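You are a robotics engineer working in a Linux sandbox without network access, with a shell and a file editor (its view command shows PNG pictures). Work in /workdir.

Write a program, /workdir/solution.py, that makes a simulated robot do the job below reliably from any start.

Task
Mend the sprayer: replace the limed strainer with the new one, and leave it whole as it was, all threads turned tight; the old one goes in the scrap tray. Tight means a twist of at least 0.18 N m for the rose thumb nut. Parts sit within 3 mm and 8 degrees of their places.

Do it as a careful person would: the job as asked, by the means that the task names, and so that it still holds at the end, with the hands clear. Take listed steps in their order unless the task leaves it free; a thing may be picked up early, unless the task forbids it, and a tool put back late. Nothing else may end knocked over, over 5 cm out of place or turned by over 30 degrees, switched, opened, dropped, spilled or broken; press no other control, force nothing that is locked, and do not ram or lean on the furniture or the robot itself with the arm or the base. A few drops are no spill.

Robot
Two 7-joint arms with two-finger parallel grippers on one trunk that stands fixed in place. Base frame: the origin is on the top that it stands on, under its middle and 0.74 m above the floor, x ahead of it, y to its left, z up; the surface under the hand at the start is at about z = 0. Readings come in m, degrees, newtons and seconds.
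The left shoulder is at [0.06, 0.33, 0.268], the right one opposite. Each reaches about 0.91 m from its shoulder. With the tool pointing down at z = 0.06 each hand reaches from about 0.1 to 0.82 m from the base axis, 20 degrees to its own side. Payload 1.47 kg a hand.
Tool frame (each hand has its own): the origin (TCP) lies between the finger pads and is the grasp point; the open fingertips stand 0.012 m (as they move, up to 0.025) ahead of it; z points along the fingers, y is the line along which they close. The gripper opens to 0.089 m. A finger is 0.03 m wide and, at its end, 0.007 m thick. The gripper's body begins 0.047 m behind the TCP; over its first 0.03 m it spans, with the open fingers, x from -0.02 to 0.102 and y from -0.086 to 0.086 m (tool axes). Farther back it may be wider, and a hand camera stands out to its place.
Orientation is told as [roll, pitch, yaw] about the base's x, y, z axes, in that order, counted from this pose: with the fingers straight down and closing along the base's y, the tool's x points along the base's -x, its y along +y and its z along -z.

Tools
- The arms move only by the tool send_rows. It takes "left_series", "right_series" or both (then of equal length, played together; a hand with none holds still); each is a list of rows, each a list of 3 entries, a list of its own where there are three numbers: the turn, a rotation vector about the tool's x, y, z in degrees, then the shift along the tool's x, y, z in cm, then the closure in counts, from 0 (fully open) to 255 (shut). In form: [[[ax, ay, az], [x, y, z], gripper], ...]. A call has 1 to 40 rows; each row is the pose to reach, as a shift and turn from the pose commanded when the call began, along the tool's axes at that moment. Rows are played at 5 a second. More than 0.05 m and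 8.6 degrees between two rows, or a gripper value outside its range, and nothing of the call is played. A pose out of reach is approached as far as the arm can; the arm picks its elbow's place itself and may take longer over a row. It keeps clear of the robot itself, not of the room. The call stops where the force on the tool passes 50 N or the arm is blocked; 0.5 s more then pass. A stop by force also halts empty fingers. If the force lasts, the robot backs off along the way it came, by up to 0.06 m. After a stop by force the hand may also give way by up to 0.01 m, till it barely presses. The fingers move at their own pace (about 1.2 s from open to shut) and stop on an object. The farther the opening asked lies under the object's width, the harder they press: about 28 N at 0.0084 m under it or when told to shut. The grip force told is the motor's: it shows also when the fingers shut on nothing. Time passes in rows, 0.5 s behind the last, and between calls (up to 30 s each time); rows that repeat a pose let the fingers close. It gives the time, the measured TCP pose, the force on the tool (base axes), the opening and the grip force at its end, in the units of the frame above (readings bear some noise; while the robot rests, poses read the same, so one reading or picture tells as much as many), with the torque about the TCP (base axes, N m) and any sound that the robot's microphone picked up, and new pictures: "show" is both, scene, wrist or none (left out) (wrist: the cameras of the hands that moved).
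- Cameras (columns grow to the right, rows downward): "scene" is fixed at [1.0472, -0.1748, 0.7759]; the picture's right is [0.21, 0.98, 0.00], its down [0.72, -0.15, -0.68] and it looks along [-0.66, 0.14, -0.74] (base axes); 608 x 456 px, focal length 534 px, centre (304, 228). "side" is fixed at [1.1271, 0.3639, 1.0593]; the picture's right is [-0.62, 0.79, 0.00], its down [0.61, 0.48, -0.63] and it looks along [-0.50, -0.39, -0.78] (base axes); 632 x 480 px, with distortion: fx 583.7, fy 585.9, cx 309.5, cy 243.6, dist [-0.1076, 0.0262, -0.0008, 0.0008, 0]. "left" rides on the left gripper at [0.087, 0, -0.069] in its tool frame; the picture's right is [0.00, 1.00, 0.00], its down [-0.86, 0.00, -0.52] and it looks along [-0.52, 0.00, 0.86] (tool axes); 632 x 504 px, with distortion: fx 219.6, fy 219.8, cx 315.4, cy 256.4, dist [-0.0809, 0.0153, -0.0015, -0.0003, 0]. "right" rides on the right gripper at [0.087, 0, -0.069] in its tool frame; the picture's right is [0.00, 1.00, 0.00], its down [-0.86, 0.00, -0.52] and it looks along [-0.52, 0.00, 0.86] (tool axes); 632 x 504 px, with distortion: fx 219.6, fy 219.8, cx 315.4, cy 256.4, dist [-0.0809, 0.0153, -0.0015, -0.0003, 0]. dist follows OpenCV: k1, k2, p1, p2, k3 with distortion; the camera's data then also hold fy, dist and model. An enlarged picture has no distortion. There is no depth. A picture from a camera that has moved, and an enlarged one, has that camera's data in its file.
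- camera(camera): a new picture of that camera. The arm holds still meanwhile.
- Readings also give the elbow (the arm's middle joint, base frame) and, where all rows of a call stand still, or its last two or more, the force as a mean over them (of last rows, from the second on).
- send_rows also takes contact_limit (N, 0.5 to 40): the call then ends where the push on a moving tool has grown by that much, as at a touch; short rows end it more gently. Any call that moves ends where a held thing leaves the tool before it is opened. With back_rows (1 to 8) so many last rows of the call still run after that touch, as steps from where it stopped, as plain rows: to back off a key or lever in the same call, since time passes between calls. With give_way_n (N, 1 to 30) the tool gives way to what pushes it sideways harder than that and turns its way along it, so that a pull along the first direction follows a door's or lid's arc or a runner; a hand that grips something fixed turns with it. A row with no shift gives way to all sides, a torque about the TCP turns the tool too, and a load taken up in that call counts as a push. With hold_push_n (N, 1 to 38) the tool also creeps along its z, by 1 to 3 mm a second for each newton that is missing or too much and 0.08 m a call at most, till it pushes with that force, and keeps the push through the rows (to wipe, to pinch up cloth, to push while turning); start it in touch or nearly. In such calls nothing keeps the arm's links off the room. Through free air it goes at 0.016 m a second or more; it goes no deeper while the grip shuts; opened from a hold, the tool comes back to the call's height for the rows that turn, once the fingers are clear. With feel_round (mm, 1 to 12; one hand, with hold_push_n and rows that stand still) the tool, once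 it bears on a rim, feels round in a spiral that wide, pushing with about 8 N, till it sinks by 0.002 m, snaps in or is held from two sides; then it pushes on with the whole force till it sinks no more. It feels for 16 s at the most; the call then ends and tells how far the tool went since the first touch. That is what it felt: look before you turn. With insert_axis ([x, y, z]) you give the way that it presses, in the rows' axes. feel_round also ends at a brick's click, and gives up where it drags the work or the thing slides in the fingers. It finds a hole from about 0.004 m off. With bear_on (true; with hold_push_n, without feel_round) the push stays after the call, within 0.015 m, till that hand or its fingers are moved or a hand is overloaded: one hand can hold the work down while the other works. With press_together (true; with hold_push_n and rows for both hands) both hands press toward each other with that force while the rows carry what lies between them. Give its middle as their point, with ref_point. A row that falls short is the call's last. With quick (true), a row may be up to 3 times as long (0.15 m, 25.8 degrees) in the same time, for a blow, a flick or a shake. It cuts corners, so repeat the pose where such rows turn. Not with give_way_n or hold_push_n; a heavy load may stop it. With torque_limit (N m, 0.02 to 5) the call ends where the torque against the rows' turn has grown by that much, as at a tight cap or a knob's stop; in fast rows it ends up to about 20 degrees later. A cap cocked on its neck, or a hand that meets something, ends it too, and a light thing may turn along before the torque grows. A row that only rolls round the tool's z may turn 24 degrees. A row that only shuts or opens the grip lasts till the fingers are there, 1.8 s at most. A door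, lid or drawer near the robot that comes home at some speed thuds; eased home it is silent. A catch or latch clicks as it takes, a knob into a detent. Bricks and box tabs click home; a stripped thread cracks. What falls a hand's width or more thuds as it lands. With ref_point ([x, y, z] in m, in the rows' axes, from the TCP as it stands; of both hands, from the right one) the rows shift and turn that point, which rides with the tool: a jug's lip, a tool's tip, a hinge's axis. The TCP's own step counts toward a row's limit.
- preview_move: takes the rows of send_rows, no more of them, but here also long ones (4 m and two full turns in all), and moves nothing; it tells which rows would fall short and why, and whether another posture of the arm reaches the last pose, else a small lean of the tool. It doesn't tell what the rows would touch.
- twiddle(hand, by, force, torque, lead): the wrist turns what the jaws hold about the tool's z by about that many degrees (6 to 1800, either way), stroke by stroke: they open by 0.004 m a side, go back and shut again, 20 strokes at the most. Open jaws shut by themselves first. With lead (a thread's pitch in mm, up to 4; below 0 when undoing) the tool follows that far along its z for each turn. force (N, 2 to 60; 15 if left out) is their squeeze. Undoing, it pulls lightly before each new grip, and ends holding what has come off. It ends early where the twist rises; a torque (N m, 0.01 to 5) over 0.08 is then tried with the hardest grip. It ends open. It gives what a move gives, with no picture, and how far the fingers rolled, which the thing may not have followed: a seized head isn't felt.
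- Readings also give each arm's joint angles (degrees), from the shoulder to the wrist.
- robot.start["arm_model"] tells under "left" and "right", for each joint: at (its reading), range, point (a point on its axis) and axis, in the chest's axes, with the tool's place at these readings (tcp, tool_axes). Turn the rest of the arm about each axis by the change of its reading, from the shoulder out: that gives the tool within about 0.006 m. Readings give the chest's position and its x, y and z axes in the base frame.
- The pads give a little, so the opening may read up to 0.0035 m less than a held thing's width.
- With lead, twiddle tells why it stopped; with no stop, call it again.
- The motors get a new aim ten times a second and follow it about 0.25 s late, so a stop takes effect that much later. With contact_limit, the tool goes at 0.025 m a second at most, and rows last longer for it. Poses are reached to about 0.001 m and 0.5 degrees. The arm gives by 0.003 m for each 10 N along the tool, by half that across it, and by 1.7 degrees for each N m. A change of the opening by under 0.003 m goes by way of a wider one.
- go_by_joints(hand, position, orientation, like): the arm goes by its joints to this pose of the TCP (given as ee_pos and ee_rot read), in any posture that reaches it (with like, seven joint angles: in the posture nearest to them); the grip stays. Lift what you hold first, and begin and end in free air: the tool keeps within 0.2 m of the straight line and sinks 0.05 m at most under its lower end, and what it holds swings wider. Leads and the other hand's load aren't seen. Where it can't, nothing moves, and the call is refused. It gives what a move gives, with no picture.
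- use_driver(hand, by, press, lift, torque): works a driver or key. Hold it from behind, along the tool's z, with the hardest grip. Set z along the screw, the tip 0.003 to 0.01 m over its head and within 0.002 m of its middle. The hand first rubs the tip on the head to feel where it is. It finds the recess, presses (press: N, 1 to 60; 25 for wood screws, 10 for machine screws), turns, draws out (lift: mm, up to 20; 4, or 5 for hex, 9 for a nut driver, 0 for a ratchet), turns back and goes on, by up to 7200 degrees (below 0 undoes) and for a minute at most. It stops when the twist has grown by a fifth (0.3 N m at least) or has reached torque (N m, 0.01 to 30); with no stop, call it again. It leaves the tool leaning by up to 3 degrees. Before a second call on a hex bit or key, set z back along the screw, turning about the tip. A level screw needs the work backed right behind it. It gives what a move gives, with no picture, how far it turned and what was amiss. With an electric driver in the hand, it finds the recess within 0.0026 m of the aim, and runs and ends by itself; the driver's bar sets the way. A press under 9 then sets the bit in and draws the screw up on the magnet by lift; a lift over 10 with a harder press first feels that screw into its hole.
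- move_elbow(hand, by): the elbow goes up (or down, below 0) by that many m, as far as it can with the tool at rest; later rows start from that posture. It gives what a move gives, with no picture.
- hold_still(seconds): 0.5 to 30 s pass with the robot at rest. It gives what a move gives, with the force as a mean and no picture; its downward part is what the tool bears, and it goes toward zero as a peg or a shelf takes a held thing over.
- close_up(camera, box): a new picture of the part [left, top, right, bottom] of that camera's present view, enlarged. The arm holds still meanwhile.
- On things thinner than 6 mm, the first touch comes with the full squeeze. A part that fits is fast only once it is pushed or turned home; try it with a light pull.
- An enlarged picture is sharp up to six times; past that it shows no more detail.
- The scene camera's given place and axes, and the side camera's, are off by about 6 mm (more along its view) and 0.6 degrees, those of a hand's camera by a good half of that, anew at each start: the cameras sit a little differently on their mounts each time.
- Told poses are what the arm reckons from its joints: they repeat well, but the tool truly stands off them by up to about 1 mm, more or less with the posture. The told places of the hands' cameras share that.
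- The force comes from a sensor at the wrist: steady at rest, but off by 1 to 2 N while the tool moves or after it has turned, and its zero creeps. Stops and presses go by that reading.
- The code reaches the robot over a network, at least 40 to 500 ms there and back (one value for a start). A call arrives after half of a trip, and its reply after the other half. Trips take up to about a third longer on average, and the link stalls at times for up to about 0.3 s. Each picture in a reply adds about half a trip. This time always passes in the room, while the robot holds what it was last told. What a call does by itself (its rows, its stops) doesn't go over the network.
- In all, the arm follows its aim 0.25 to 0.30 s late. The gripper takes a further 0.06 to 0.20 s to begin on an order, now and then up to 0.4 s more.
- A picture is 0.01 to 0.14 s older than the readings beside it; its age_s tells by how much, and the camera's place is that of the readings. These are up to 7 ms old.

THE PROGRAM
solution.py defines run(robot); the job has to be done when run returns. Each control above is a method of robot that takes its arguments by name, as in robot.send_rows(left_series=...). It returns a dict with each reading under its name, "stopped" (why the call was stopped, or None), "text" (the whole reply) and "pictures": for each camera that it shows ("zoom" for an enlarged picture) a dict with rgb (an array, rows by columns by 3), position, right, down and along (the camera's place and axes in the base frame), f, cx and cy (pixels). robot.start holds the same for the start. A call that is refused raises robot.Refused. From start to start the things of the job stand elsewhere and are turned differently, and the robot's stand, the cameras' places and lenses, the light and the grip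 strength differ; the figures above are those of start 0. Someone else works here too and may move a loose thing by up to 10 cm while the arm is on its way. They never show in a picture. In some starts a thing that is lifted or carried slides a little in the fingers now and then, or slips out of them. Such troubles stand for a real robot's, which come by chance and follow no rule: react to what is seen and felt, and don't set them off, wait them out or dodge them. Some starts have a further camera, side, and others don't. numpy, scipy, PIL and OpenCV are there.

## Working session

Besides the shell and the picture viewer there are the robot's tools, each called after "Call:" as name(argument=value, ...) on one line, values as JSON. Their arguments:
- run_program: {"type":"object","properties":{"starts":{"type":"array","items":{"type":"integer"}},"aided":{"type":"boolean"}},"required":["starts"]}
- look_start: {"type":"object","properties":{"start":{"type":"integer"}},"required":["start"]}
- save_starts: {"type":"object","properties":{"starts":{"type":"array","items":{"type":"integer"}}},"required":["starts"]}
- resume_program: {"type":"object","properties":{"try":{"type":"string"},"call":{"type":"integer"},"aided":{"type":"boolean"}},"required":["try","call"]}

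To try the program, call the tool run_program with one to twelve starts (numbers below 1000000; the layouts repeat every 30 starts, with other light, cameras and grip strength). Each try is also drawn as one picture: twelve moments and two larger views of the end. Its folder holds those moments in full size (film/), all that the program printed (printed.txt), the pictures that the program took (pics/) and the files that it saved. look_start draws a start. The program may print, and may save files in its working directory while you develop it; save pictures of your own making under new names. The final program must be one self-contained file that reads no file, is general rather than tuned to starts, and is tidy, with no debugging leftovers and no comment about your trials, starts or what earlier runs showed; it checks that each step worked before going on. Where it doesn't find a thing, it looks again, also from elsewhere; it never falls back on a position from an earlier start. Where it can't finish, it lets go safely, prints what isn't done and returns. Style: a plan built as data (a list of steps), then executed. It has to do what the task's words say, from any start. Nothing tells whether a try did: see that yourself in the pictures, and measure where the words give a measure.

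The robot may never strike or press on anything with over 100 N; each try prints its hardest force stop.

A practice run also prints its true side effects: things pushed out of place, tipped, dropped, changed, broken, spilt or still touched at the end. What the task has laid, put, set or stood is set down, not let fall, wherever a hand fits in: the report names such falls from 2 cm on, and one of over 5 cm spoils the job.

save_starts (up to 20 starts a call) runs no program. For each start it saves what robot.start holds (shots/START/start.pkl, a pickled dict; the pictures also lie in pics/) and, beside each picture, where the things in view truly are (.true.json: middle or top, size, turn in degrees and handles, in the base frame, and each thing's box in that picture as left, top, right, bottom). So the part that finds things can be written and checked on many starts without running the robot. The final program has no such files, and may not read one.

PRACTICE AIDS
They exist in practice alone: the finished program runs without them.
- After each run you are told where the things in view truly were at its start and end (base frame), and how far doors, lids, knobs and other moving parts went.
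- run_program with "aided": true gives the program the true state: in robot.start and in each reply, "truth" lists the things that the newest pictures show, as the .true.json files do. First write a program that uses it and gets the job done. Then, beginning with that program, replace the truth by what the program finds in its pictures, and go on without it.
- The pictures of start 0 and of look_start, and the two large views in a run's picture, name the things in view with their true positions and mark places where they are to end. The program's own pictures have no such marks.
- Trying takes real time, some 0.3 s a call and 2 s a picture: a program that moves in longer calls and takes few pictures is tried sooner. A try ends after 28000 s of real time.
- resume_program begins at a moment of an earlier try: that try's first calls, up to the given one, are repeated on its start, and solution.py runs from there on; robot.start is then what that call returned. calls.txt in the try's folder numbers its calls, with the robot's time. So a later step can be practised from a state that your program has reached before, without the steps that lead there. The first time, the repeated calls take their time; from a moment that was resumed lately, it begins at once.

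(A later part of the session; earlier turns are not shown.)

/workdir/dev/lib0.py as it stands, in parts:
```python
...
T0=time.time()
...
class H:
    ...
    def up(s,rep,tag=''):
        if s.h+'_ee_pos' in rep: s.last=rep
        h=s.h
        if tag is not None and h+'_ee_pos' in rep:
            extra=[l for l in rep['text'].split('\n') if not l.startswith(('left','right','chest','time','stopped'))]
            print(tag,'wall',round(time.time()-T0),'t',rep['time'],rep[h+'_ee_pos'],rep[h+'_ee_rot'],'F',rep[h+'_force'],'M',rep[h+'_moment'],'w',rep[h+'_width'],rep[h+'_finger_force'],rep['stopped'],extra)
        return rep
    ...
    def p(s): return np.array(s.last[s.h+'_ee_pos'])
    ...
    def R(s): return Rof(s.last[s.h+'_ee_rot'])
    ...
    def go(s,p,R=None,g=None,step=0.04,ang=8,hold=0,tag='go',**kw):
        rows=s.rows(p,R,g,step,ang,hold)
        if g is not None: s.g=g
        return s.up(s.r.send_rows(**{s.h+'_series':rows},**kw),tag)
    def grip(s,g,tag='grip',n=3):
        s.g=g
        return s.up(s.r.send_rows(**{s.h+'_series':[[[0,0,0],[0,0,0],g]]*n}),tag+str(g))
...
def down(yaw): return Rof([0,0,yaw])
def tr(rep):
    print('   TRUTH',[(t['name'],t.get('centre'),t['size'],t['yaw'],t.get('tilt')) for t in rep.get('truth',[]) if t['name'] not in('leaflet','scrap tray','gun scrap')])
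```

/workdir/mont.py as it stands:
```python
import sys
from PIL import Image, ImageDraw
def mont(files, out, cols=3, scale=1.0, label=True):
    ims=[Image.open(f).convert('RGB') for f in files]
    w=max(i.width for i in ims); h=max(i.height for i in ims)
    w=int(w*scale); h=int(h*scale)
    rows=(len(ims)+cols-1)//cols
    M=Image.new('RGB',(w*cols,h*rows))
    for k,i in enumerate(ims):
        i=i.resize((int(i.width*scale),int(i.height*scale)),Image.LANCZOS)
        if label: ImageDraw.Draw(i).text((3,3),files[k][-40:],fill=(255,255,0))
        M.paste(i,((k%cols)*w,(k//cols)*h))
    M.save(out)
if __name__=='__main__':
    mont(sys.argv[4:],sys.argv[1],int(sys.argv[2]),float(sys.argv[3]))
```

```bash
cd /workdir; sed -e "s/\[0.0[0-9]*, 0.0[0-9]*, 0.0[0-9]*\], //g" -e "s/(right hand).*//" -e "s/M \[[^]]*\]//" -e "s/wall [0-9]*//" runs/005_start0/printed.txt | grep -A1 -E "^(tip|ins)" | grep -v "^--" | grep -v "^go" | cut -c1-230 ; python3 mont.py pics/m.png 4 0.75 runs/005_start0/w{1,2,3,4,5,6,7,8}.png
```

```text
tip  t 349.7 [0.55, -0.18, 0.0247] [0.0, 0.0, -90.1] F [-0.1, -0.1, 0.5]  w 0.0 21.0 stopped in row 10 
tip  t 353.5 [0.5505, -0.1797, 0.0257] [0.0, 0.0, -90.1] F [-0.5, -0.2, 0.7]  w 0.0239 0.0 stopped in row 9 
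tip  t 357.5 [0.5499, -0.1802, 0.0245] [0.0, 0.0, -89.6] F [-0.1, 0.1, 0.6]  w 0.0399 0.0 stopped in row 9 
tip  t 361.8 [0.5494, -0.1802, 0.0218] [0.1, 0.0, -90.1] F [0.2, 0.0, 0.3]  w 0.0588 0.4 stopped in row 11 
tip  t 367.3 [0.5501, -0.1807, 0.0127] [0.1, 0.0, -90.1] F [0.0, 0.2, 0.3]  w 0.0888 0.1 stopped in row 17 
ins  t 382.1 [0.4002, -0.0473, 0.1401] [0.0, -0.1, -90.5] F [-0.2, -0.1, 0.0]  w 0.0168 0.0 None []
   TRUTH [('new strainer', [0.265, 0.057, 0.011], 170.0, 0), ('spray rose', [0.46, -0.201, 0.017], -90.0, 0), ('rose thumb nut', [0.36, -0.201, 0.008], -131.0, 0)]
ins  t 386.6 [0.4001, -0.0473, 0.1395] [-0.3, 0.1, -90.0] F [0.1, -0.1, 0.2]  w 0.0168 0.1 None []
   TRUTH [('new strainer', [0.265, 0.057, 0.011], 170.0, 0), ('spray rose', [0.46, -0.201, 0.017], -90.0, 0), ('rose thumb nut', [0.36, -0.201, 0.008], -131.0, 0)]
ins  t 390.8 [0.3998, -0.049, 0.1403] [-0.3, 0.1, -90.0] F [-0.1, 0.0, 0.1]  w 0.0168 0.0 None []
   TRUTH [('new strainer', [0.265, 0.057, 0.011], 170.0, 0), ('spray rose', [0.46, -0.201, 0.017], -90.0, 0), ('rose thumb nut', [0.36, -0.201, 0.008], -131.0, 0)]
ins  t 397.1 [0.4, -0.05, 0.1066] [0.1, -0.1, -90.0] F [0.0, 0.0, 0.8]  w 0.0168 0.1 stopped in row 18 
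   TRUTH [('new strainer', [0.265, 0.057, 0.011], 170.0, 0), ('spray rose', [0.46, -0.201, 0.017], -90.0, 0), ('rose thumb nut', [0.36, -0.201, 0.008], -131.0, 0)]
ins  t 412.4 [0.4006, -0.0475, 0.123] [0.0, 0.0, -90.2] F [-0.6, -0.7, -0.1]  w 0.058 28.1 stopped in row 11 
   TRUTH [('new strainer', [0.265, 0.057, 0.011], 170.0, 0), ('spray rose', [0.4, -0.049, 0.107], -90.0, 0), ('rose thumb nut', [0.36, -0.201, 0.008], -131.0, 0)]
ins  t 417.5 [0.3996, -0.0486, 0.1146] [0.0, 0.0, -90.2] F [0.0, -0.4, -0.4]  w 0.058 28.1 None []
   TRUTH [('new strainer', [0.265, 0.057, 0.011], 170.0, 0), ('spray rose', [0.399, -0.049, 0.099], -90.0, 0), ('rose thumb nut', [0.36, -0.201, 0.008], -131.0, 0)]
ins  t 422.4 [0.3999, -0.0484, 0.1155] [0.0, 0.0, -90.2] F [0.0, -0.1, -0.6]  w 0.058 28.1 None []
   TRUTH [('new strainer', [0.265, 0.057, 0.011], 170.0, 0), ('spray rose', [0.4, -0.05, 0.1], -90.0, 0), ('rose thumb nut', [0.36, -0.201, 0.008], -131.0, 0)]
ins  t 427.1 [0.4002, -0.0497, 0.1073] [0.0, 0.0, -90.1] F [-0.2, -0.2, 0.8]  w 0.058 27.8 stopped in row 12 
   TRUTH [('new strainer', [0.265, 0.057, 0.011], 170.0, 0), ('spray rose', [0.4, -0.051, 0.092], -90.0, 0), ('rose thumb nut', [0.36, -0.201, 0.008], -131.0, 0)]
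ins  t 442.4 [0.4008, -0.0466, 0.1493] [-0.1, 0.2, -90.1] F [-0.3, -0.1, 0.5]  w 0.0248 21.4 stopped in row 8 
   TRUTH [('new strainer', [0.265, 0.057, 0.011], 170.0, 0), ('spray rose', [0.4, -0.051, 0.092], -90.0, 0), ('rose thumb nut', [0.4, -0.047, 0.129], -131.0, 0)]
ins  t 446.1 [0.4, -0.0475, 0.149] [-0.1, 0.2, -89.6] F [0.0, 0.1, 0.3]  w 0.0248 21.5 stopped in row 7 
   TRUTH [('new strainer', [0.265, 0.057, 0.011], 170.0, 0), ('spray rose', [0.4, -0.051, 0.092], -90.0, 0), ('rose thumb nut', [0.4, -0.047, 0.129], -131.0, 0)]
ins  t 450.1 [0.4002, -0.049, 0.1481] [-0.1, -0.2, -90.2] F [-0.5, -0.5, 0.4]  w 0.0248 21.3 stopped in row 8 
   TRUTH [('new strainer', [0.265, 0.057, 0.011], 170.0, 0), ('spray rose', [0.4, -0.051, 0.092], -90.0, 0), ('rose thumb nut', [0.4, -0.049, 0.128], -131.0, 0)]
ins  t 454.5 [0.4003, -0.05, 0.1419] [-0.2, -0.2, -90.2] F [0.0, -0.2, 0.5]  w 0.0248 21.5 stopped in row 10 
   TRUTH [('new strainer', [0.265, 0.057, 0.011], 170.0, 0), ('spray rose', [0.4, -0.051, 0.092], -90.0, 0), ('rose thumb nut', [0.4, -0.05, 0.122], -131.0, 0)]
```

View /workdir/pics/m.png

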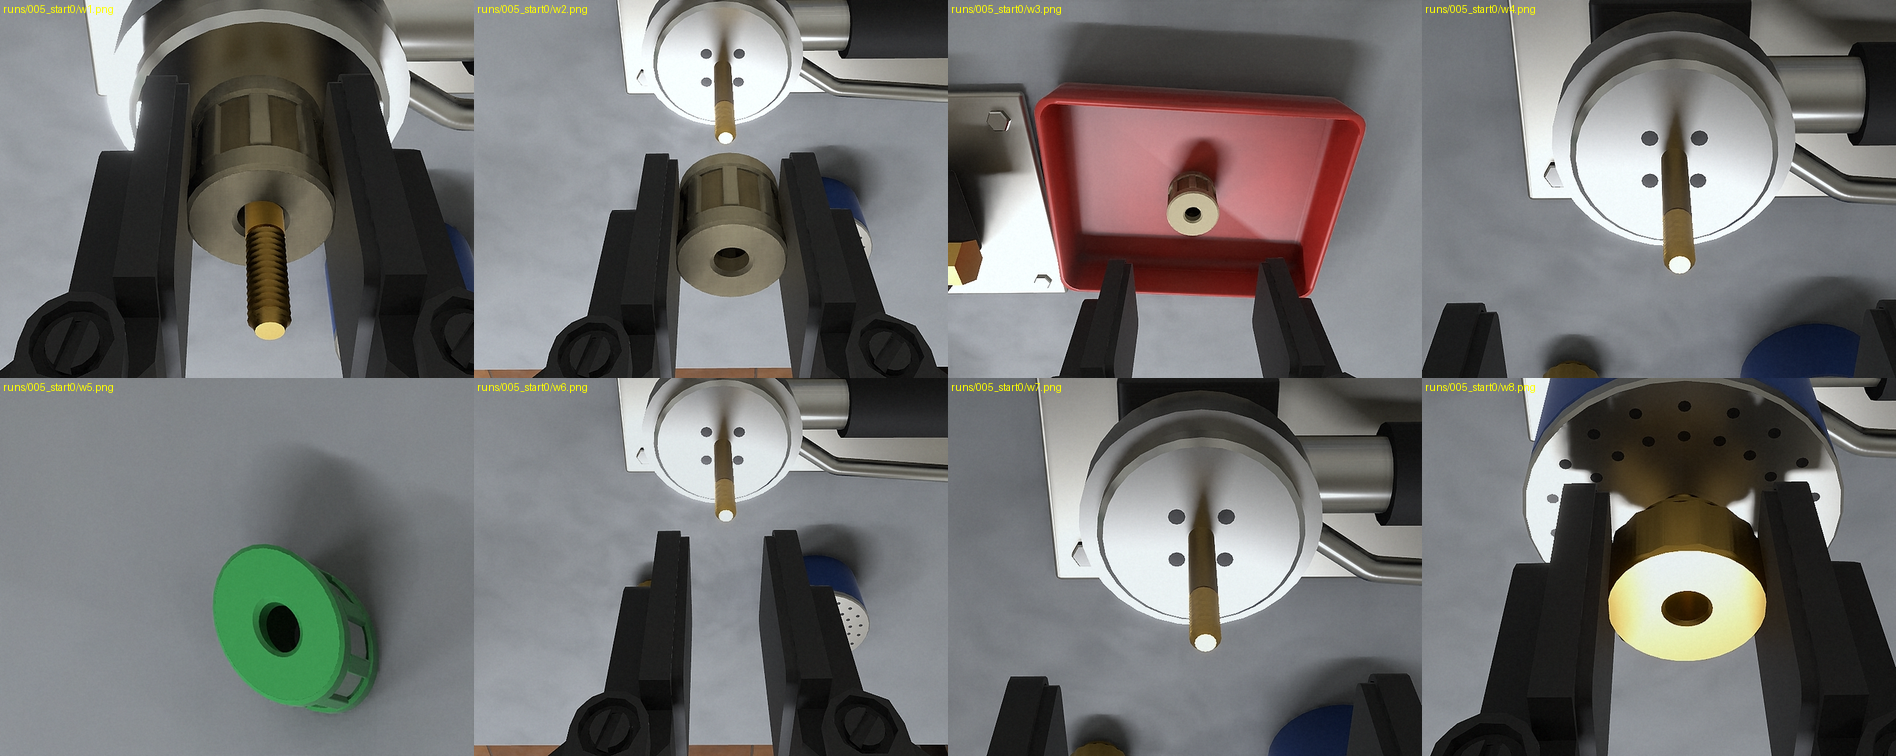

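```bash
cd /workdir; grep -v TRUTH runs/005_start0/printed.txt | sed -n 19,28p | cut -c1-520; tail -3 runs/005_start0/calls.txt; python3 - <<'EOF'
import pickle,numpy as np
for s in (0,6,9,17):
    st=pickle.load(open(f'shots/{s}/start.pkl','rb'))
    print(st['left_joint angles'],st['right_joint angles'])
    for c in ('left','right'): print({k:v for k,v in st['pictures'][c].items() if k in('f','fy','cx','cy','dist')},st['pictures'][c]['rgb'].shape)
EOF
```

```text
tip wall 375 t 367.3 [0.5501, -0.1807, 0.0127] [0.1, 0.0, -90.1] F [0.0, 0.2, 0.3] M [-0.01, -0.02, 0.0] w 0.0888 0.1 stopped in row 17 (right hand): the force on the tool changed by as much as was asked; the commanded pose now lies on the row's line, as far along as the tool got []
go wall 376 t 368.8 [0.5507, -0.1794, 0.1695] [-0.1, 0.0, -90.1] F [0.3, -0.2, 0.2] M [0.03, 0.04, 0.0] w 0.0888 0.1 None []
go wall 377 t 370.4 [0.3991, -0.0501, 0.1702] [0.0, -0.1, -90.1] F [-0.1, 0.2, 0.2] M [-0.04, 0.0, 0.01] w 0.054 0.2 None []
go wall 380 t 372.1 [0.3767, -0.0315, 0.1706] [-0.1, 0.0, -74.5] F [0.1, 0.3, -0.1] M [-0.05, 0.02, 0.01] w 0.054 0.0 None []
go wall 381 t 373.0 [0.3769, -0.0317, 0.1705] [-0.1, 0.0, -74.6] F [0.2, 0.2, -0.2] M [-0.04, 0.03, 0.02] w 0.054 0.1 None []
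go wall 383 t 374.3 [0.3769, -0.0317, 0.1705] [-0.1, 0.0, -74.6] F [-0.1, -0.1, 0.0] M [0.01, -0.01, 0.0] w 0.054 0.1 None []
grip205 wall 384 t 376.2 [0.3769, -0.0317, 0.1705] [-0.1, 0.0, -74.6] F [0.0, 0.0, -0.1] M [0.0, 0.01, 0.0] w 0.0168 0.1 None []
go wall 385 t 377.1 [0.3769, -0.0317, 0.1705] [-0.1, 0.0, -74.6] F [0.0, 0.1, -0.1] M [-0.02, 0.0, 0.0] w 0.0168 0.0 None []
go wall 385 t 378.2 [0.3997, -0.0503, 0.17] [-0.2, 0.0, -89.8] F [-0.3, -0.3, 0.2] M [0.05, -0.04, -0.01] w 0.0168 0.0 None []
go wall 387 t 379.4 [0.3999, -0.0466, 0.158] [-0.2, -0.1, -89.6] F [-0.4, -0.4, 0.2] M [0.06, -0.05, -0.01] w 0.0168 0.1 None []
147 451.8 s send_rows
148 454.5 s send_rows
149 454.6 s close_up
[49.0, -15.7, -10.7, 109.8, -2.9, 85.6, -141.1] [84.2, -24.7, -50.3, 118.4, -19.2, 78.6, -139.4]
{'f': 219.6, 'cx': 315.4, 'cy': 256.4, 'fy': 219.8, 'dist': array([-0.0809,  0.0153, -0.0015, -0.0003,  0.    ])} (504, 632, 3)
{'f': 219.6, 'cx': 315.4, 'cy': 256.4, 'fy': 219.8, 'dist': array([-0.0809,  0.0153, -0.0015, -0.0003,  0.    ])} (504, 632, 3)
[38.8, 0.9, 7.1, 88.9, -0.2, 90.2, -134.0] [-65.1, -23.4, 29.4, 117.6, 11.3, 83.3, 140.9]
{'f': 219.6, 'cx': 315.4, 'cy': 256.4, 'fy': 219.8, 'dist': array([-0.0809,  0.0153, -0.0015, -0.0003,  0.    ])} (504, 632, 3)
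{'f': 219.6, 'cx': 315.4, 'cy': 256.4, 'fy': 219.8, 'dist': array([-0.0809,  0.0153, -0.0015, -0.0003,  0.    ])} (504, 632, 3)
[50.8, -1.5, 5.0, 88.5, 0.1, 93.0, -124.2] [-63.5, -22.7, 29.5, 118.1, 11.1, 82.1, 142.6]
{'f': 219.6, 'cx': 315.4, 'cy': 256.4, 'fy': 219.8, 'dist': array([-0.0809,  0.0153, -0.0015, -0.0003,  0.    ])} (504, 632, 3)
{'f': 219.6, 'cx': 315.4, 'cy': 256.4, 'fy': 219.8, 'dist': array([-0.0809,  0.0153, -0.0015, -0.0003,  0.    ])} (504, 632, 3)
[-50.2, -30.8, 23.3, 124.8, 11.7, 84.0, 148.8] [34.3, 12.2, 8.7, 89.3, -1.9, 78.7, -136.8]
{'f': 219.6, 'cx': 315.4, 'cy': 256.4, 'fy': 219.8, 'dist': array([-0.0809,  0.0153, -0.0015, -0.0003,  0.    ])} (504, 632, 3)
{'f': 219.6, 'cx': 315.4, 'cy': 256.4, 'fy': 219.8, 'dist': array([-0.0809,  0.0153, -0.0015, -0.0003,  0.    ])} (504, 632, 3)
```

```bash
cd /workdir; python3 - <<'EOF'
s=open('dev/lib0.py').read()
s=s.replace("('left','right','chest','time','stopped')","('left_','right_','left joints allow','right joints allow','chest','time','stopped')")
s=s.replace("'wall',round(time.time()-T0),","")
s=s.replace("print('   TRUTH',[(t['name'],t.get('centre'),t['size'],t['yaw'],t.get('tilt')) for t in rep.get('truth',[]) if t['name'] not in('leaflet','scrap tray','gun scrap')])","print('   TRUTH',[(t['name'],t.get('centre'),t['yaw'],t.get('tilt')) for t in rep.get('truth',[]) if only in t['name'] and t['name'] not in('leaflet','scrap tray','gun scrap')])").replace("def tr(rep):","def tr(rep,only=''):")
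open('dev/lib0.py','w').write(s)
EOF
cat > dev/e4.py <<'EOF'
def run(robot):
    a=H(robot,'right'); a.last=robot.hold_still(seconds=0.5); a.g=205
    def turn(deg,g,lead=1.0,per=24,tag='turn',pre=0,**kw):
        n=int(np.ceil(abs(deg)/per))
        rows=[[[0,0,0],[0,0,0],g]]*pre+[[[0,0,deg*k/n],[0,0,0.1*lead*deg*k/n/360],g] for k in range(1,n+1)]
        a.g=g
        r=a.up(robot.send_rows(right_series=rows,**kw),tag); print('    q',r['right_joint angles'],end=''); tr(r,'nut'); return r
    turn(180,205,hold_push_n=3,torque_limit=0.12,per=15)
    for k in range(11):
        turn(-280,155,lead=0,pre=1,tag='back')
        a.grip(192,n=1)
        r=turn(280,192,torque_limit=0.1)
        if r['stopped']: break
    turn(-100,155,lead=0,pre=1,tag='back')
    a.up(robot.hold_still(seconds=1),'still')
    a.grip(210,n=1)
    for k in range(14):
        r=turn(3,210,tag='tight')
        if abs(r['right_moment'][2])>0.6: break
    a.grip(150,n=1)
    a.go([0.4,-0.05,0.17])
    a.go([0.4,-0.05,0.17],down(-90))
    print(robot.preview_move(right_series=a.rows([0.265,0.057,0.17],down(0)))['text'])
    print(robot.preview_move(right_series=a.rows([0.0,0.0,0.17],down(-90)))['text'])
    print(robot.preview_move(right_series=a.rows([0.9,0.0,0.17],down(-90)))['text'])
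    a.go([0.265,0.057,0.17],down(0))
EOF
cat dev/lib0.py dev/e4.py > solution.py
```

```text
(no output)
```

Call:
resume_program(try="runs/005_start0", call=148, aided=true)

```text
start 0: the program ran to its end; ended at 548 s after 50 calls; force stops 0; side effects: none; picture: runs/006_start0/film.png
truly, at the start (base frame, m): new strainer middle [0.265, 0.057, 0.011], turned 170.0 degrees; spray rose middle [0.4, -0.05, 0.092], turned -90.0 degrees; rose thumb nut middle [0.4, -0.05, 0.116], turned -90.0 degrees; gun scrap top [0.675, -0.04, 0.004], turned -4.0 degrees; leaflet middle [0.544, 0.205, 0.133], turned 13.0 degrees; scrap tray middle [0.675, -0.04, 0.014], turned -4.0 degrees
truly, at the end (base frame, m): new strainer middle [0.265, 0.057, 0.011], turned 170.0 degrees; spray rose middle [0.4, -0.051, 0.092], turned -90.0 degrees; rose thumb nut middle [0.4, -0.05, 0.116], turned -156.0 degrees; limed strainer middle [0.675, -0.041, 0.015], turned -90.0 degrees; gun scrap top [0.675, -0.04, 0.004], turned -4.0 degrees; leaflet middle [0.544, 0.205, 0.133], turned 13.0 degrees; scrap tray middle [0.675, -0.04, 0.014], turned -4.0 degrees
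 85.9, 129.9, -27.9, 52.0, -150.1]   TRUTH [('rose thumb nut', [0.4, -0.05, 0.116], -155.0, 0)]
tight t 537.1 [0.4001, -0.0503, 0.1348] [-0.1, 0.0, 27.1] F [3.2, 0.3, -0.2] M [-0.05, -0.02, 0.21] w 0.0252 23.6 None []
    q [-43.7, 20.8, 86.0, 130.2, -27.0, 51.5, -147.4]   TRUTH [('rose thumb nut', [0.4, -0.05, 0.116], -155.0, 0)]
tight t 538.0 [0.4004, -0.0501, 0.1347] [0.0, 0.3, 24.2] F [1.8, -1.6, 0.0] M [-0.1, 0.0, 0.19] w 0.0256 23.6 None []
    q [-43.0, 20.3, 85.2, 130.0, -26.1, 51.6, -145.2]   TRUTH [('rose thumb nut', [0.4, -0.05, 0.116], -156.0, 0)]
tight t 538.9 [0.4001, -0.0502, 0.1347] [-0.1, 0.4, 21.1] F [0.3, -2.1, 0.0] M [-0.05, 0.01, 0.16] w 0.0252 23.3 None []
    q [-42.7, 19.6, 84.9, 130.0, -25.2, 51.5, -142.8]   TRUTH [('rose thumb nut', [0.4, -0.05, 0.116], -156.0, 0)]
tight t 539.8 [0.4007, -0.0499, 0.1348] [-0.2, 0.4, 18.0] F [1.8, -1.9, 0.0] M [0.01, 0.06, 0.12] w 0.0252 23.3 None []
    q [-42.2, 18.9, 84.2, 129.8, -24.4, 51.3, -140.3]   TRUTH [('rose thumb nut', [0.4, -0.05, 0.116], -156.0, 0)]
tight t 540.6 [0.4002, -0.0502, 0.1346] [-0.2, 0.3, 15.0] F [2.6, -0.6, -0.1] M [-0.05, -0.02, 0.08] w 0.0252 22.2 None []
    q [-42.4, 18.1, 84.3, 130.1, -23.5, 50.9, -137.9]   TRUTH [('rose thumb nut', [0.4, -0.05, 0.116], -156.0, 0)]
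grip150 t 541.7 [0.3999, -0.0494, 0.1349] [-0.2, 0.3, 15.0] F [0.1, 0.1, 0.0] M [-0.01, 0.01, 0.01] w 0.0367 0.0 None []
go t 542.6 [0.4001, -0.0509, 0.1702] [-0.1, 0.2, 15.0] F [0.2, 0.2, -0.1] M [-0.03, 0.03, 0.0] w 0.0367 0.1 None []
go t 546.1 [0.4004, -0.0494, 0.1701] [-0.2, 0.2, -90.2] F [-1.1, -2.5, 1.5] M [0.36, -0.14, -0.06] w 0.0367 0.2 None []
right hand would fall short: row 3, 4, 5, 6, 7, 8, 9, 10, 11, 12 (row 3: the arm would meet the other arm; short by 0.013 m and 7.0 degrees; no clear posture reaches the last pose from here; it does with the tool turned by [11.0, 11.0, 0.0] degrees about the base axes)
right hand would fall short: row 10, 11 (row 10: the arm would meet the robot's body; short by 0.023 m and 0.0 degrees; no clear posture reaches the last pose from here)
right hand would fall short: row 8, 9, 10, 11, 12, 13 (row 8: the arm is stretched; short by 0.012 m and 0.0 degrees; no clear posture reaches the last pose from here)
go t 547.8 [0.3761, -0.0301, 0.1702] [0.0, 0.1, -74.2] F [-0.9, -2.1, 1.3] M [0.31, -0.1, -0.06] w 0.0367 0.1 None ['right hand out of reach, approached as far as the arm can: row 3 (row 3: the arm would meet the other arm; short by 0.013 m and 7.0 degrees)']
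```

```bash
cd /workdir; cut -c1-420 runs/006_start0/printed.txt | sed -e 's/ None \[\]//' -e "s/'rose thumb nut', //"
```

```text
turn t 458.7 [0.4006, -0.0499, 0.1415] [0.1, -0.1, 90.0] F [-0.8, -0.4, 2.8] M [0.0, 0.02, 0.02] w 0.0248 21.3
    q [20.4, 1.2, 19.0, 130.8, -0.3, 48.1, 129.7]   TRUTH [([0.4, -0.05, 0.121], 49.0, 0)]
back t 462.4 [0.4005, -0.0503, 0.1409] [-0.2, 0.0, 10.3] F [1.2, 2.6, -1.7] M [-0.39, 0.14, 0.05] w 0.0353 0.1
    q [16.8, 1.4, 22.7, 130.8, -1.0, 48.0, -150.1]   TRUTH [([0.4, -0.05, 0.122], 48.0, 0)]
grip192 t 463.6 [0.4004, -0.0501, 0.1408] [-0.2, 0.0, 10.1] F [1.1, 2.6, -1.4] M [-0.37, 0.13, 0.06] w 0.0252 7.0
turn t 466.7 [0.4001, -0.0498, 0.1396] [0.0, -0.1, 89.7] F [-1.4, -1.8, 1.5] M [0.35, -0.15, -0.06] w 0.0252 6.9
    q [20.8, 1.3, 18.7, 131.1, -0.5, 47.6, 130.2]   TRUTH [([0.4, -0.05, 0.121], 129.0, 0)]
back t 470.2 [0.4002, -0.0496, 0.1398] [0.0, 0.1, 10.4] F [0.0, -0.1, 0.0] M [0.01, 0.01, 0.01] w 0.0344 0.1
    q [17.0, 1.5, 22.5, 130.8, -0.8, 47.9, -150.4]   TRUTH [([0.4, -0.05, 0.121], 129.0, 0)]
grip192 t 471.3 [0.4001, -0.0499, 0.1398] [-0.1, 0.1, 10.3] F [0.0, -0.7, 0.2] M [0.0, -0.01, 0.03] w 0.0256 9.0
turn t 474.4 [0.4004, -0.0501, 0.139] [0.1, 0.0, 90.2] F [-1.4, -2.3, 1.6] M [0.36, -0.16, -0.08] w 0.0256 8.7
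    q [21.2, 1.5, 18.3, 131.0, -0.5, 47.7, 129.6]   TRUTH [([0.4, -0.05, 0.12], -151.0, 0)]
back t 478.1 [0.4001, -0.0495, 0.1392] [-0.2, -0.1, 10.2] F [-0.1, 0.0, 0.0] M [-0.01, -0.02, 0.0] w 0.0349 0.0
    q [17.1, 1.5, 22.6, 131.0, -1.1, 47.7, -149.9]   TRUTH [([0.4, -0.05, 0.12], -151.0, 0)]
grip192 t 479.1 [0.4001, -0.05, 0.1393] [-0.3, -0.1, 10.1] F [0.0, -0.2, -0.1] M [-0.03, -0.01, 0.0] w 0.0248 7.3
turn t 482.2 [0.4003, -0.0502, 0.1386] [0.1, 0.3, 89.9] F [-1.1, -2.3, 1.8] M [0.39, -0.15, -0.06] w 0.0248 7.4
    q [21.3, 1.6, 18.3, 130.9, -0.9, 47.8, 130.3]   TRUTH [([0.4, -0.05, 0.119], -71.0, 0)]
back t 485.7 [0.4002, -0.0499, 0.1381] [-0.1, -0.2, 10.2] F [-0.2, -0.1, 0.0] M [0.02, -0.02, -0.01] w 0.0344 0.0
    q [16.9, 1.5, 22.7, 131.2, -1.0, 47.3, -149.9]   TRUTH [([0.4, -0.05, 0.119], -71.0, 0)]
grip192 t 487.5 [0.4003, -0.0501, 0.1381] [-0.1, -0.2, 10.0] F [-0.1, -0.1, 0.3] M [-0.01, -0.03, -0.01] w 0.0252 8.4
turn t 490.7 [0.4002, -0.05, 0.1373] [0.1, -0.1, 90.1] F [-1.2, -2.8, 1.8] M [0.38, -0.15, -0.03] w 0.0252 8.0
    q [21.5, 1.7, 18.0, 131.1, -0.6, 47.3, 129.7]   TRUTH [([0.4, -0.05, 0.118], 10.0, 0)]
back t 494.4 [0.3998, -0.0497, 0.1374] [-0.1, 0.1, 10.3] F [0.1, 0.0, 0.0] M [0.0, 0.02, 0.0] w 0.0344 0.0
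    q [16.9, 1.8, 22.7, 131.0, -1.0, 47.6, -150.0]   TRUTH [([0.4, -0.05, 0.118], 9.0, 0)]
grip192 t 495.6 [0.3998, -0.05, 0.1375] [-0.2, 0.1, 10.1] F [0.1, -1.1, 0.4] M [-0.01, 0.0, 0.02] w 0.0256 9.0
turn t 498.7 [0.4003, -0.0506, 0.1367] [0.2, -0.1, 90.1] F [-0.9, -2.9, 1.5] M [0.35, -0.13, -0.08] w 0.0256 9.6
    q [21.8, 1.7, 17.6, 131.2, -0.5, 47.3, 129.5]   TRUTH [([0.4, -0.05, 0.118], 90.0, 0)]
back t 502.2 [0.4001, -0.0502, 0.1364] [0.0, 0.0, 10.1] F [0.1, 0.1, -0.1] M [0.0, 0.01, 0.01] w 0.0349 0.1
    q [16.9, 1.7, 22.7, 131.3, -1.0, 47.1, -149.9]   TRUTH [([0.4, -0.05, 0.118], 90.0, 0)]
grip192 t 503.5 [0.4001, -0.0502, 0.1365] [0.0, 0.0, 10.1] F [-0.1, -0.1, 0.2] M [0.03, -0.02, 0.0] w 0.0252 7.0
turn t 506.7 [0.4003, -0.0503, 0.1357] [0.0, -0.1, 90.1] F [-1.4, -3.2, 1.8] M [0.37, -0.18, -0.03] w 0.0252 7.5
    q [21.8, 1.8, 17.7, 131.4, -0.7, 46.9, 129.8]   TRUTH [([0.4, -0.05, 0.117], 170.0, 0)]
back t 510.3 [0.4004, -0.0504, 0.1356] [0.0, 0.0, 10.2] F [-0.1, 0.0, -0.1] M [0.0, -0.01, 0.0] w 0.0344 0.1
    q [16.9, 1.8, 22.6, 131.3, -0.9, 46.9, -150.1]   TRUTH [([0.4, -0.05, 0.117], 170.0, 0)]
grip192 t 512.1 [0.4005, -0.0501, 0.1358] [0.1, -0.1, 10.1] F [0.1, 0.1, 0.1] M [-0.01, 0.01, -0.01] w 0.0252 8.4
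turn t 515.2 [0.4001, -0.0503, 0.1351] [-0.1, 0.1, 90.1] F [-1.3, -2.6, 1.6] M [0.36, -0.14, -0.09] w 0.0248 7.1
    q [22.1, 1.8, 17.4, 131.4, -1.0, 46.8, 130.2]   TRUTH [([0.4, -0.05, 0.116], -107.0, 0)]
back t 518.7 [0.4002, -0.0503, 0.1356] [0.1, 0.1, 10.1] F [-0.2, -0.3, 0.4] M [0.04, -0.04, 0.0] w 0.0353 0.0
    q [16.8, 1.9, 22.7, 131.3, -0.8, 47.0, -150.1]   TRUTH [([0.4, -0.05, 0.116], -107.0, 0)]
grip192 t 520.5 [0.4002, -0.0504, 0.1356] [0.1, 0.1, 10.0] F [0.1, -0.3, 0.0] M [0.01, 0.0, 0.02] w 0.0256 7.8
turn t 521.9 [0.3999, -0.0501, 0.1353] [-0.2, 0.0, -43.2] F [-0.9, -0.7, 1.0] M [0.24, -0.06, -0.08] w 0.0256 8.0 stopped in row 4 (right hand): the torque grew by the amount asked; the commanded pose is now the measured one []
    q [18.0, 2.0, 21.6, 131.1, -1.0, 47.2, -96.5]   TRUTH [([0.4, -0.05, 0.116], -136.0, 0)]
back t 525.4 [0.3999, -0.0493, 0.1354] [0.3, 0.2, 56.7] F [0.5, 1.3, -0.6] M [-0.17, 0.07, 0.03] w 0.0349 0.0
    q [-43.4, 23.4, 86.4, 129.6, -29.4, 53.0, -175.2]   TRUTH [([0.4, -0.05, 0.116], -136.0, 0)]
still t 527.0 [0.4002, -0.0496, 0.1353] [0.3, 0.3, 57.0] F [0.8, 1.3, -0.6] M [-0.18, 0.11, 0.03] w 0.0349 0.1
grip210 t 528.3 [0.4006, -0.0499, 0.1352] [0.3, 0.3, 57.0] F [2.3, 0.3, -0.6] M [-0.17, 0.12, 0.0] w 0.0248 22.6
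tight t 529.2 [0.4005, -0.0499, 0.1352] [0.2, 0.2, 54.1] F [4.0, 0.7, -0.6] M [-0.13, 0.18, 0.12] w 0.0248 22.1
    q [-43.5, 24.1, 86.6, 129.5, -30.4, 53.4, -172.0]   TRUTH [([0.4, -0.05, 0.116], -139.0, 0)]
tight t 530.1 [0.4006, -0.0499, 0.1352] [0.1, 0.2, 51.2] F [3.9, 0.7, -0.7] M [-0.19, 0.16, 0.16] w 0.0248 22.2
    q [-43.6, 25.0, 86.9, 129.4, -31.4, 53.8, -168.3]   TRUTH [([0.4, -0.05, 0.116], -142.0, 0)]
tight t 531.0 [0.4005, -0.0499, 0.1352] [0.1, 0.2, 48.3] F [3.8, 1.1, -0.6] M [-0.17, 0.14, 0.21] w 0.0248 22.0
    q [-43.7, 26.0, 87.2, 129.3, -32.5, 54.2, -164.7]   TRUTH [([0.4, -0.05, 0.116], -145.0, 0)]
tight t 531.9 [0.4006, -0.0499, 0.1352] [0.1, 0.1, 45.4] F [3.6, 0.6, -0.6] M [-0.2, 0.05, 0.25] w 0.0248 22.3
    q [-43.8, 25.3, 87.1, 129.5, -31.8, 53.8, -162.3]   TRUTH [([0.4, -0.05, 0.116], -148.0, 0)]
tight t 532.7 [0.4005, -0.0499, 0.1352] [0.0, 0.1, 42.2] F [3.1, 0.6, -0.3] M [-0.21, -0.03, 0.3] w 0.0248 22.9
    q [-43.8, 24.5, 86.9, 129.6, -31.0, 53.4, -159.7]   TRUTH [([0.4, -0.05, 0.116], -151.0, 0)]
tight t 533.6 [0.4005, -0.0499, 0.1352] [0.0, 0.0, 39.7] F [3.8, 0.8, -0.5] M [-0.16, 0.0, 0.35] w 0.0248 21.9
    q [-43.9, 23.8, 86.9, 129.8, -30.4, 53.0, -157.6]   TRUTH [([0.4, -0.05, 0.116], -153.0, 0)]
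tight t 534.5 [0.4005, -0.05, 0.1351] [0.0, -0.1, 36.6] F [3.5, -0.2, -0.5] M [-0.11, 0.04, 0.35] w 0.0248 22.6
    q [-43.9, 23.1, 86.7, 129.9, -29.5, 52.5, -155.1]   TRUTH [([0.4, -0.05, 0.116], -155.0, 0)]
tight t 535.4 [0.4007, -0.0499, 0.1348] [0.0, 0.3, 33.3] F [3.7, -0.3, -0.3] M [-0.09, -0.06, 0.28] w 0.0252 23.4
    q [-43.1, 22.5, 85.8, 129.6, -28.6, 52.7, -152.5]   TRUTH [([0.4, -0.05, 0.116], -155.0, 0)]
tight t 536.2 [0.4007, -0.0498, 0.1348] [-0.1, 0.1, 30.4] F [3.5, -0.8, -0.2] M [-0.08, 0.0, 0.26] w 0.0252 23.2
    q [-43.3, 21.6, 85.9, 129.9, -27.9, 52.0, -150.1]   TRUTH [([0.4, -0.05, 0.116], -155.0, 0)]
tight t 537.1 [0.4001, -0.0503, 0.1348] [-0.1, 0.0, 27.1] F [3.2, 0.3, -0.2] M [-0.05, -0.02, 0.21] w 0.0252 23.6
    q [-43.7, 20.8, 86.0, 130.2, -27.0, 51.5, -147.4]   TRUTH [([0.4, -0.05, 0.116], -155.0, 0)]
tight t 538.0 [0.4004, -0.0501, 0.1347] [0.0, 0.3, 24.2] F [1.8, -1.6, 0.0] M [-0.1, 0.0, 0.19] w 0.0256 23.6
    q [-43.0, 20.3, 85.2, 130.0, -26.1, 51.6, -145.2]   TRUTH [([0.4, -0.05, 0.116], -156.0, 0)]
tight t 538.9 [0.4001, -0.0502, 0.1347] [-0.1, 0.4, 21.1] F [0.3, -2.1, 0.0] M [-0.05, 0.01, 0.16] w 0.0252 23.3
    q [-42.7, 19.6, 84.9, 130.0, -25.2, 51.5, -142.8]   TRUTH [([0.4, -0.05, 0.116], -156.0, 0)]
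tight t 539.8 [0.4007, -0.0499, 0.1348] [-0.2, 0.4, 18.0] F [1.8, -1.9, 0.0] M [0.01, 0.06, 0.12] w 0.0252 23.3
    q [-42.2, 18.9, 84.2, 129.8, -24.4, 51.3, -140.3]   TRUTH [([0.4, -0.05, 0.116], -156.0, 0)]
tight t 540.6 [0.4002, -0.0502, 0.1346] [-0.2, 0.3, 15.0] F [2.6, -0.6, -0.1] M [-0.05, -0.02, 0.08] w 0.0252 22.2
    q [-42.4, 18.1, 84.3, 130.1, -23.5, 50.9, -137.9]   TRUTH [([0.4, -0.05, 0.116], -156.0, 0)]
grip150 t 541.7 [0.3999, -0.0494, 0.1349] [-0.2, 0.3, 15.0] F [0.1, 0.1, 0.0] M [-0.01, 0.01, 0.01] w 0.0367 0.0
go t 542.6 [0.4001, -0.0509, 0.1702] [-0.1, 0.2, 15.0] F [0.2, 0.2, -0.1] M [-0.03, 0.03, 0.0] w 0.0367 0.1
go t 546.1 [0.4004, -0.0494, 0.1701] [-0.2, 0.2, -90.2] F [-1.1, -2.5, 1.5] M [0.36, -0.14, -0.06] w 0.0367 0.2
right hand would fall short: row 3, 4, 5, 6, 7, 8, 9, 10, 11, 12 (row 3: the arm would meet the other arm; short by 0.013 m and 7.0 degrees; no clear posture reaches the last pose from here; it does with the tool turned by [11.0, 11.0, 0.0] degrees about the base axes)
right hand would fall short: row 10, 11 (row 10: the arm would meet the robot's body; short by 0.023 m and 0.0 degrees; no clear posture reaches the last pose from here)
right hand would fall short: row 8, 9, 10, 11, 12, 13 (row 8: the arm is stretched; short by 0.012 m and 0.0 degrees; no clear posture reaches the last pose from here)
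go t 547.8 [0.3761, -0.0301, 0.1702] [0.0, 0.1, -74.2] F [-0.9, -2.1, 1.3] M [0.31, -0.1, -0.06] w 0.0367 0.1 None ['right hand out of reach, approached as far as the arm can: row 3 (row 3: the arm would meet the other arm; short by 0.013 m and 7.0 degrees)']
```

```bash
cd /workdir; cat > dev/common.py <<'EOF'
import json,pickle,glob,numpy as np,cv2
from PIL import Image
def load(s):
    st=pickle.load(open(f'/workdir/shots/{s}/start.pkl','rb'))
    th={}
    for f in glob.glob(f'/workdir/shots/{s}/pics/*.true.json'):
        for t in json.load(open(f))['things']: th[t['name']]=t
    return st,th
def proj(c,P):
    P=np.asarray(P,float)
    q=(P-c['position'])@np.array([c['right'],c['down'],c['along']]).T
    z=np.maximum(q[...,2],1e-3); x=q[...,0]/z; y=q[...,1]/z
    k=c.get('dist',np.zeros(5)); r2=x*x+y*y; g=1+k[0]*r2+k[1]*r2*r2
    xd=x*g+2*k[2]*x*y+k[3]*(r2+2*x*x); yd=y*g+k[2]*(r2+2*y*y)+2*k[3]*x*y
    return np.stack([xd*c['f']+c['cx']-.5,yd*c.get('fy',c['f'])+c['cy']-.5],-1)
def warp(c,P):
    u=proj(c,P).astype(np.float32)
    return cv2.remap(c['rgb'],u[...,0],u[...,1],cv2.INTER_LINEAR)
def rz(d):
    a=np.radians(d); return np.array([[np.cos(a),-np.sin(a),0],[np.sin(a),np.cos(a),0],[0,0,1]])
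EOF
python3 - <<'EOF'
import sys; sys.path.insert(0,'dev')
from common import *
np.set_printoptions(precision=3,suppress=True)
ims=[]
for s in range(20):
    st,th=load(s)
    o=np.array(th['spray rose']['centre'])*[1,1,0]; hd=th['spray rose']['yaw']+90; R=rz(hd)
    f=lambda p:(R.T@(np.array(p)-o))[:2]
    L=th.get('leaflet')
    d=lambda p:[round(float(np.hypot(p[0]-.06,p[1]-y)),2) for y in(.33,-.33)]
    print(s,'robot',f([0,0,0]),'new',f(th['new strainer']['centre']),'tray',f(th['gun scrap']['top']),'leaf',(f(L['centre']),(L['yaw']-hd+180)%360-180) if L else None,'dLR',d(o),d(th['new strainer']['centre']),d(th['gun scrap']['top']))
    if s in (1,12,16,4):
        X,Y=np.meshgrid(np.arange(-0.9,1.1,0.002),np.arange(0.7,-0.5,-0.002))
        im=warp(st['pictures']['scene'],np.stack([X,Y,0*X],-1)@R.T+o)
        im[::50,::4]=255; im[::4,::50]=255; im[350,:]=(255,0,0); im[:,450]=(255,0,0)
        ims.append(im)
Image.fromarray(np.vstack([np.hstack(ims[:2]),np.hstack(ims[2:])])).save('pics/m.png')
EOF
```

```text
0 robot [-0.4   0.05] new [-0.135  0.107] tray [0.275 0.01 ] leaf (array([0.144, 0.255]), 13.0) dLR [0.51, 0.44] [0.34, 0.44] [0.72, 0.68]
1 robot [0.6  0.05] new [-0.243  0.052] tray [ 0.357 -0.074] leaf (array([0.138, 0.195]), -4.0) dLR [0.61, 0.66] [0.85, 0.85] [0.28, 0.49]
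2 robot [-0.4   0.05] new [-0.124  0.003] tray [ 0.309 -0.005] leaf (array([-0.046,  0.183]), 5.0) dLR [0.51, 0.44] [0.43, 0.36] [0.75, 0.7]
3 robot [0.6  0.05] new [-0.125 -0.054] tray [ 0.297 -0.123] leaf (array([-0.01 ,  0.189]), -5.0) dLR [0.61, 0.66] [0.7, 0.79] [0.29, 0.56]
4 robot [ 0.05 -0.2 ] new [-0.091  0.046] tray [0.321 0.054] leaf (array([-0.002,  0.296]), -10.0) dLR [0.31, 0.4] [0.27, 0.51] [0.63, 0.2]
5 robot [0.6  0.05] new [ 0.018 -0.168] tray [ 0.309 -0.128] leaf (array([0.01 , 0.241]), -20.0) dLR [0.61, 0.66] [0.53, 0.76] [0.28, 0.56]
6 robot [0.15 0.1 ] new [-0.098 -0.114] tray [ 0.305 -0.089] leaf None dLR [0.48, 0.18] [0.6, 0.17] [0.22, 0.5]
7 robot [0.6  0.05] new [-0.09  -0.032] tray [ 0.326 -0.087] leaf (array([-0.045,  0.231]), -5.0) dLR [0.61, 0.66] [0.68, 0.75] [0.29, 0.51]
8 robot [-0.2  -0.05] new [0.01  0.106] tray [ 0.287 -0.055] leaf (array([0.092, 0.267]), -8.0) dLR [0.45, 0.25] [0.42, 0.35] [0.73, 0.28]
9 robot [-0.15 -0.25] new [-0.061 -0.174] tray [ 0.296 -0.002] leaf (array([0.148, 0.294]), 21.0) dLR [0.52, 0.26] [0.42, 0.24] [0.8, 0.22]
10 robot [0.5  0.05] new [-0.164 -0.174] tray [ 0.317 -0.081] leaf (array([-0.074,  0.189]), 12.0) dLR [0.52, 0.58] [0.61, 0.82] [0.23, 0.48]
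11 robot [0.6  0.05] new [-0.106  0.011] tray [0.35  0.099] leaf (array([-0.036,  0.193]), -11.0) dLR [0.61, 0.66] [0.71, 0.74] [0.42, 0.34]
12 robot [-0.5   0.05] new [-0.116  0.029] tray [ 0.227 -0.13 ] leaf (array([0.149, 0.242]), -3.0) dLR [0.58, 0.52] [0.48, 0.45] [0.84, 0.68]
13 robot [-0.1  -0.25] new [-0.017  0.082] tray [ 0.273 -0.055] leaf (array([-0.005,  0.3  ]), 17.0) dLR [0.47, 0.3] [0.49, 0.37] [0.72, 0.14]
14 robot [-0.15 -0.25] new [-0.038 -0.145] tray [0.302 0.004] leaf (array([0.132, 0.233]), -3.0) dLR [0.52, 0.26] [0.44, 0.22] [0.81, 0.23]
15 robot [0.6  0.05] new [-0.208 -0.044] tray [0.32  0.076] leaf (array([-0.01 ,  0.268]), 16.0) dLR [0.61, 0.66] [0.78, 0.86] [0.42, 0.38]
16 robot [-0.5   0.05] new [-0.208 -0.101] tray [ 0.347 -0.072] leaf (array([0.037, 0.256]), 17.0) dLR [0.58, 0.52] [0.53, 0.29] [0.91, 0.81]
17 robot [ 0.301 -0.05 ] new [-0.069  0.007] tray [0.337 0.118] leaf (array([-0.081,  0.265]), -13.0) dLR [0.24, 0.54] [0.27, 0.6] [0.48, 0.19]
18 robot [-0.4   0.05] new [ 0.018 -0.131] tray [ 0.318 -0.036] leaf (array([0.006, 0.213]), 19.0) dLR [0.51, 0.44] [0.62, 0.39] [0.78, 0.7]
19 robot [-0.2  -0.05] new [-0.041  0.139] tray [ 0.24  -0.114] leaf (array([0.124, 0.334]), 12.0) dLR [0.45, 0.25] [0.36, 0.4] [0.72, 0.21]
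```

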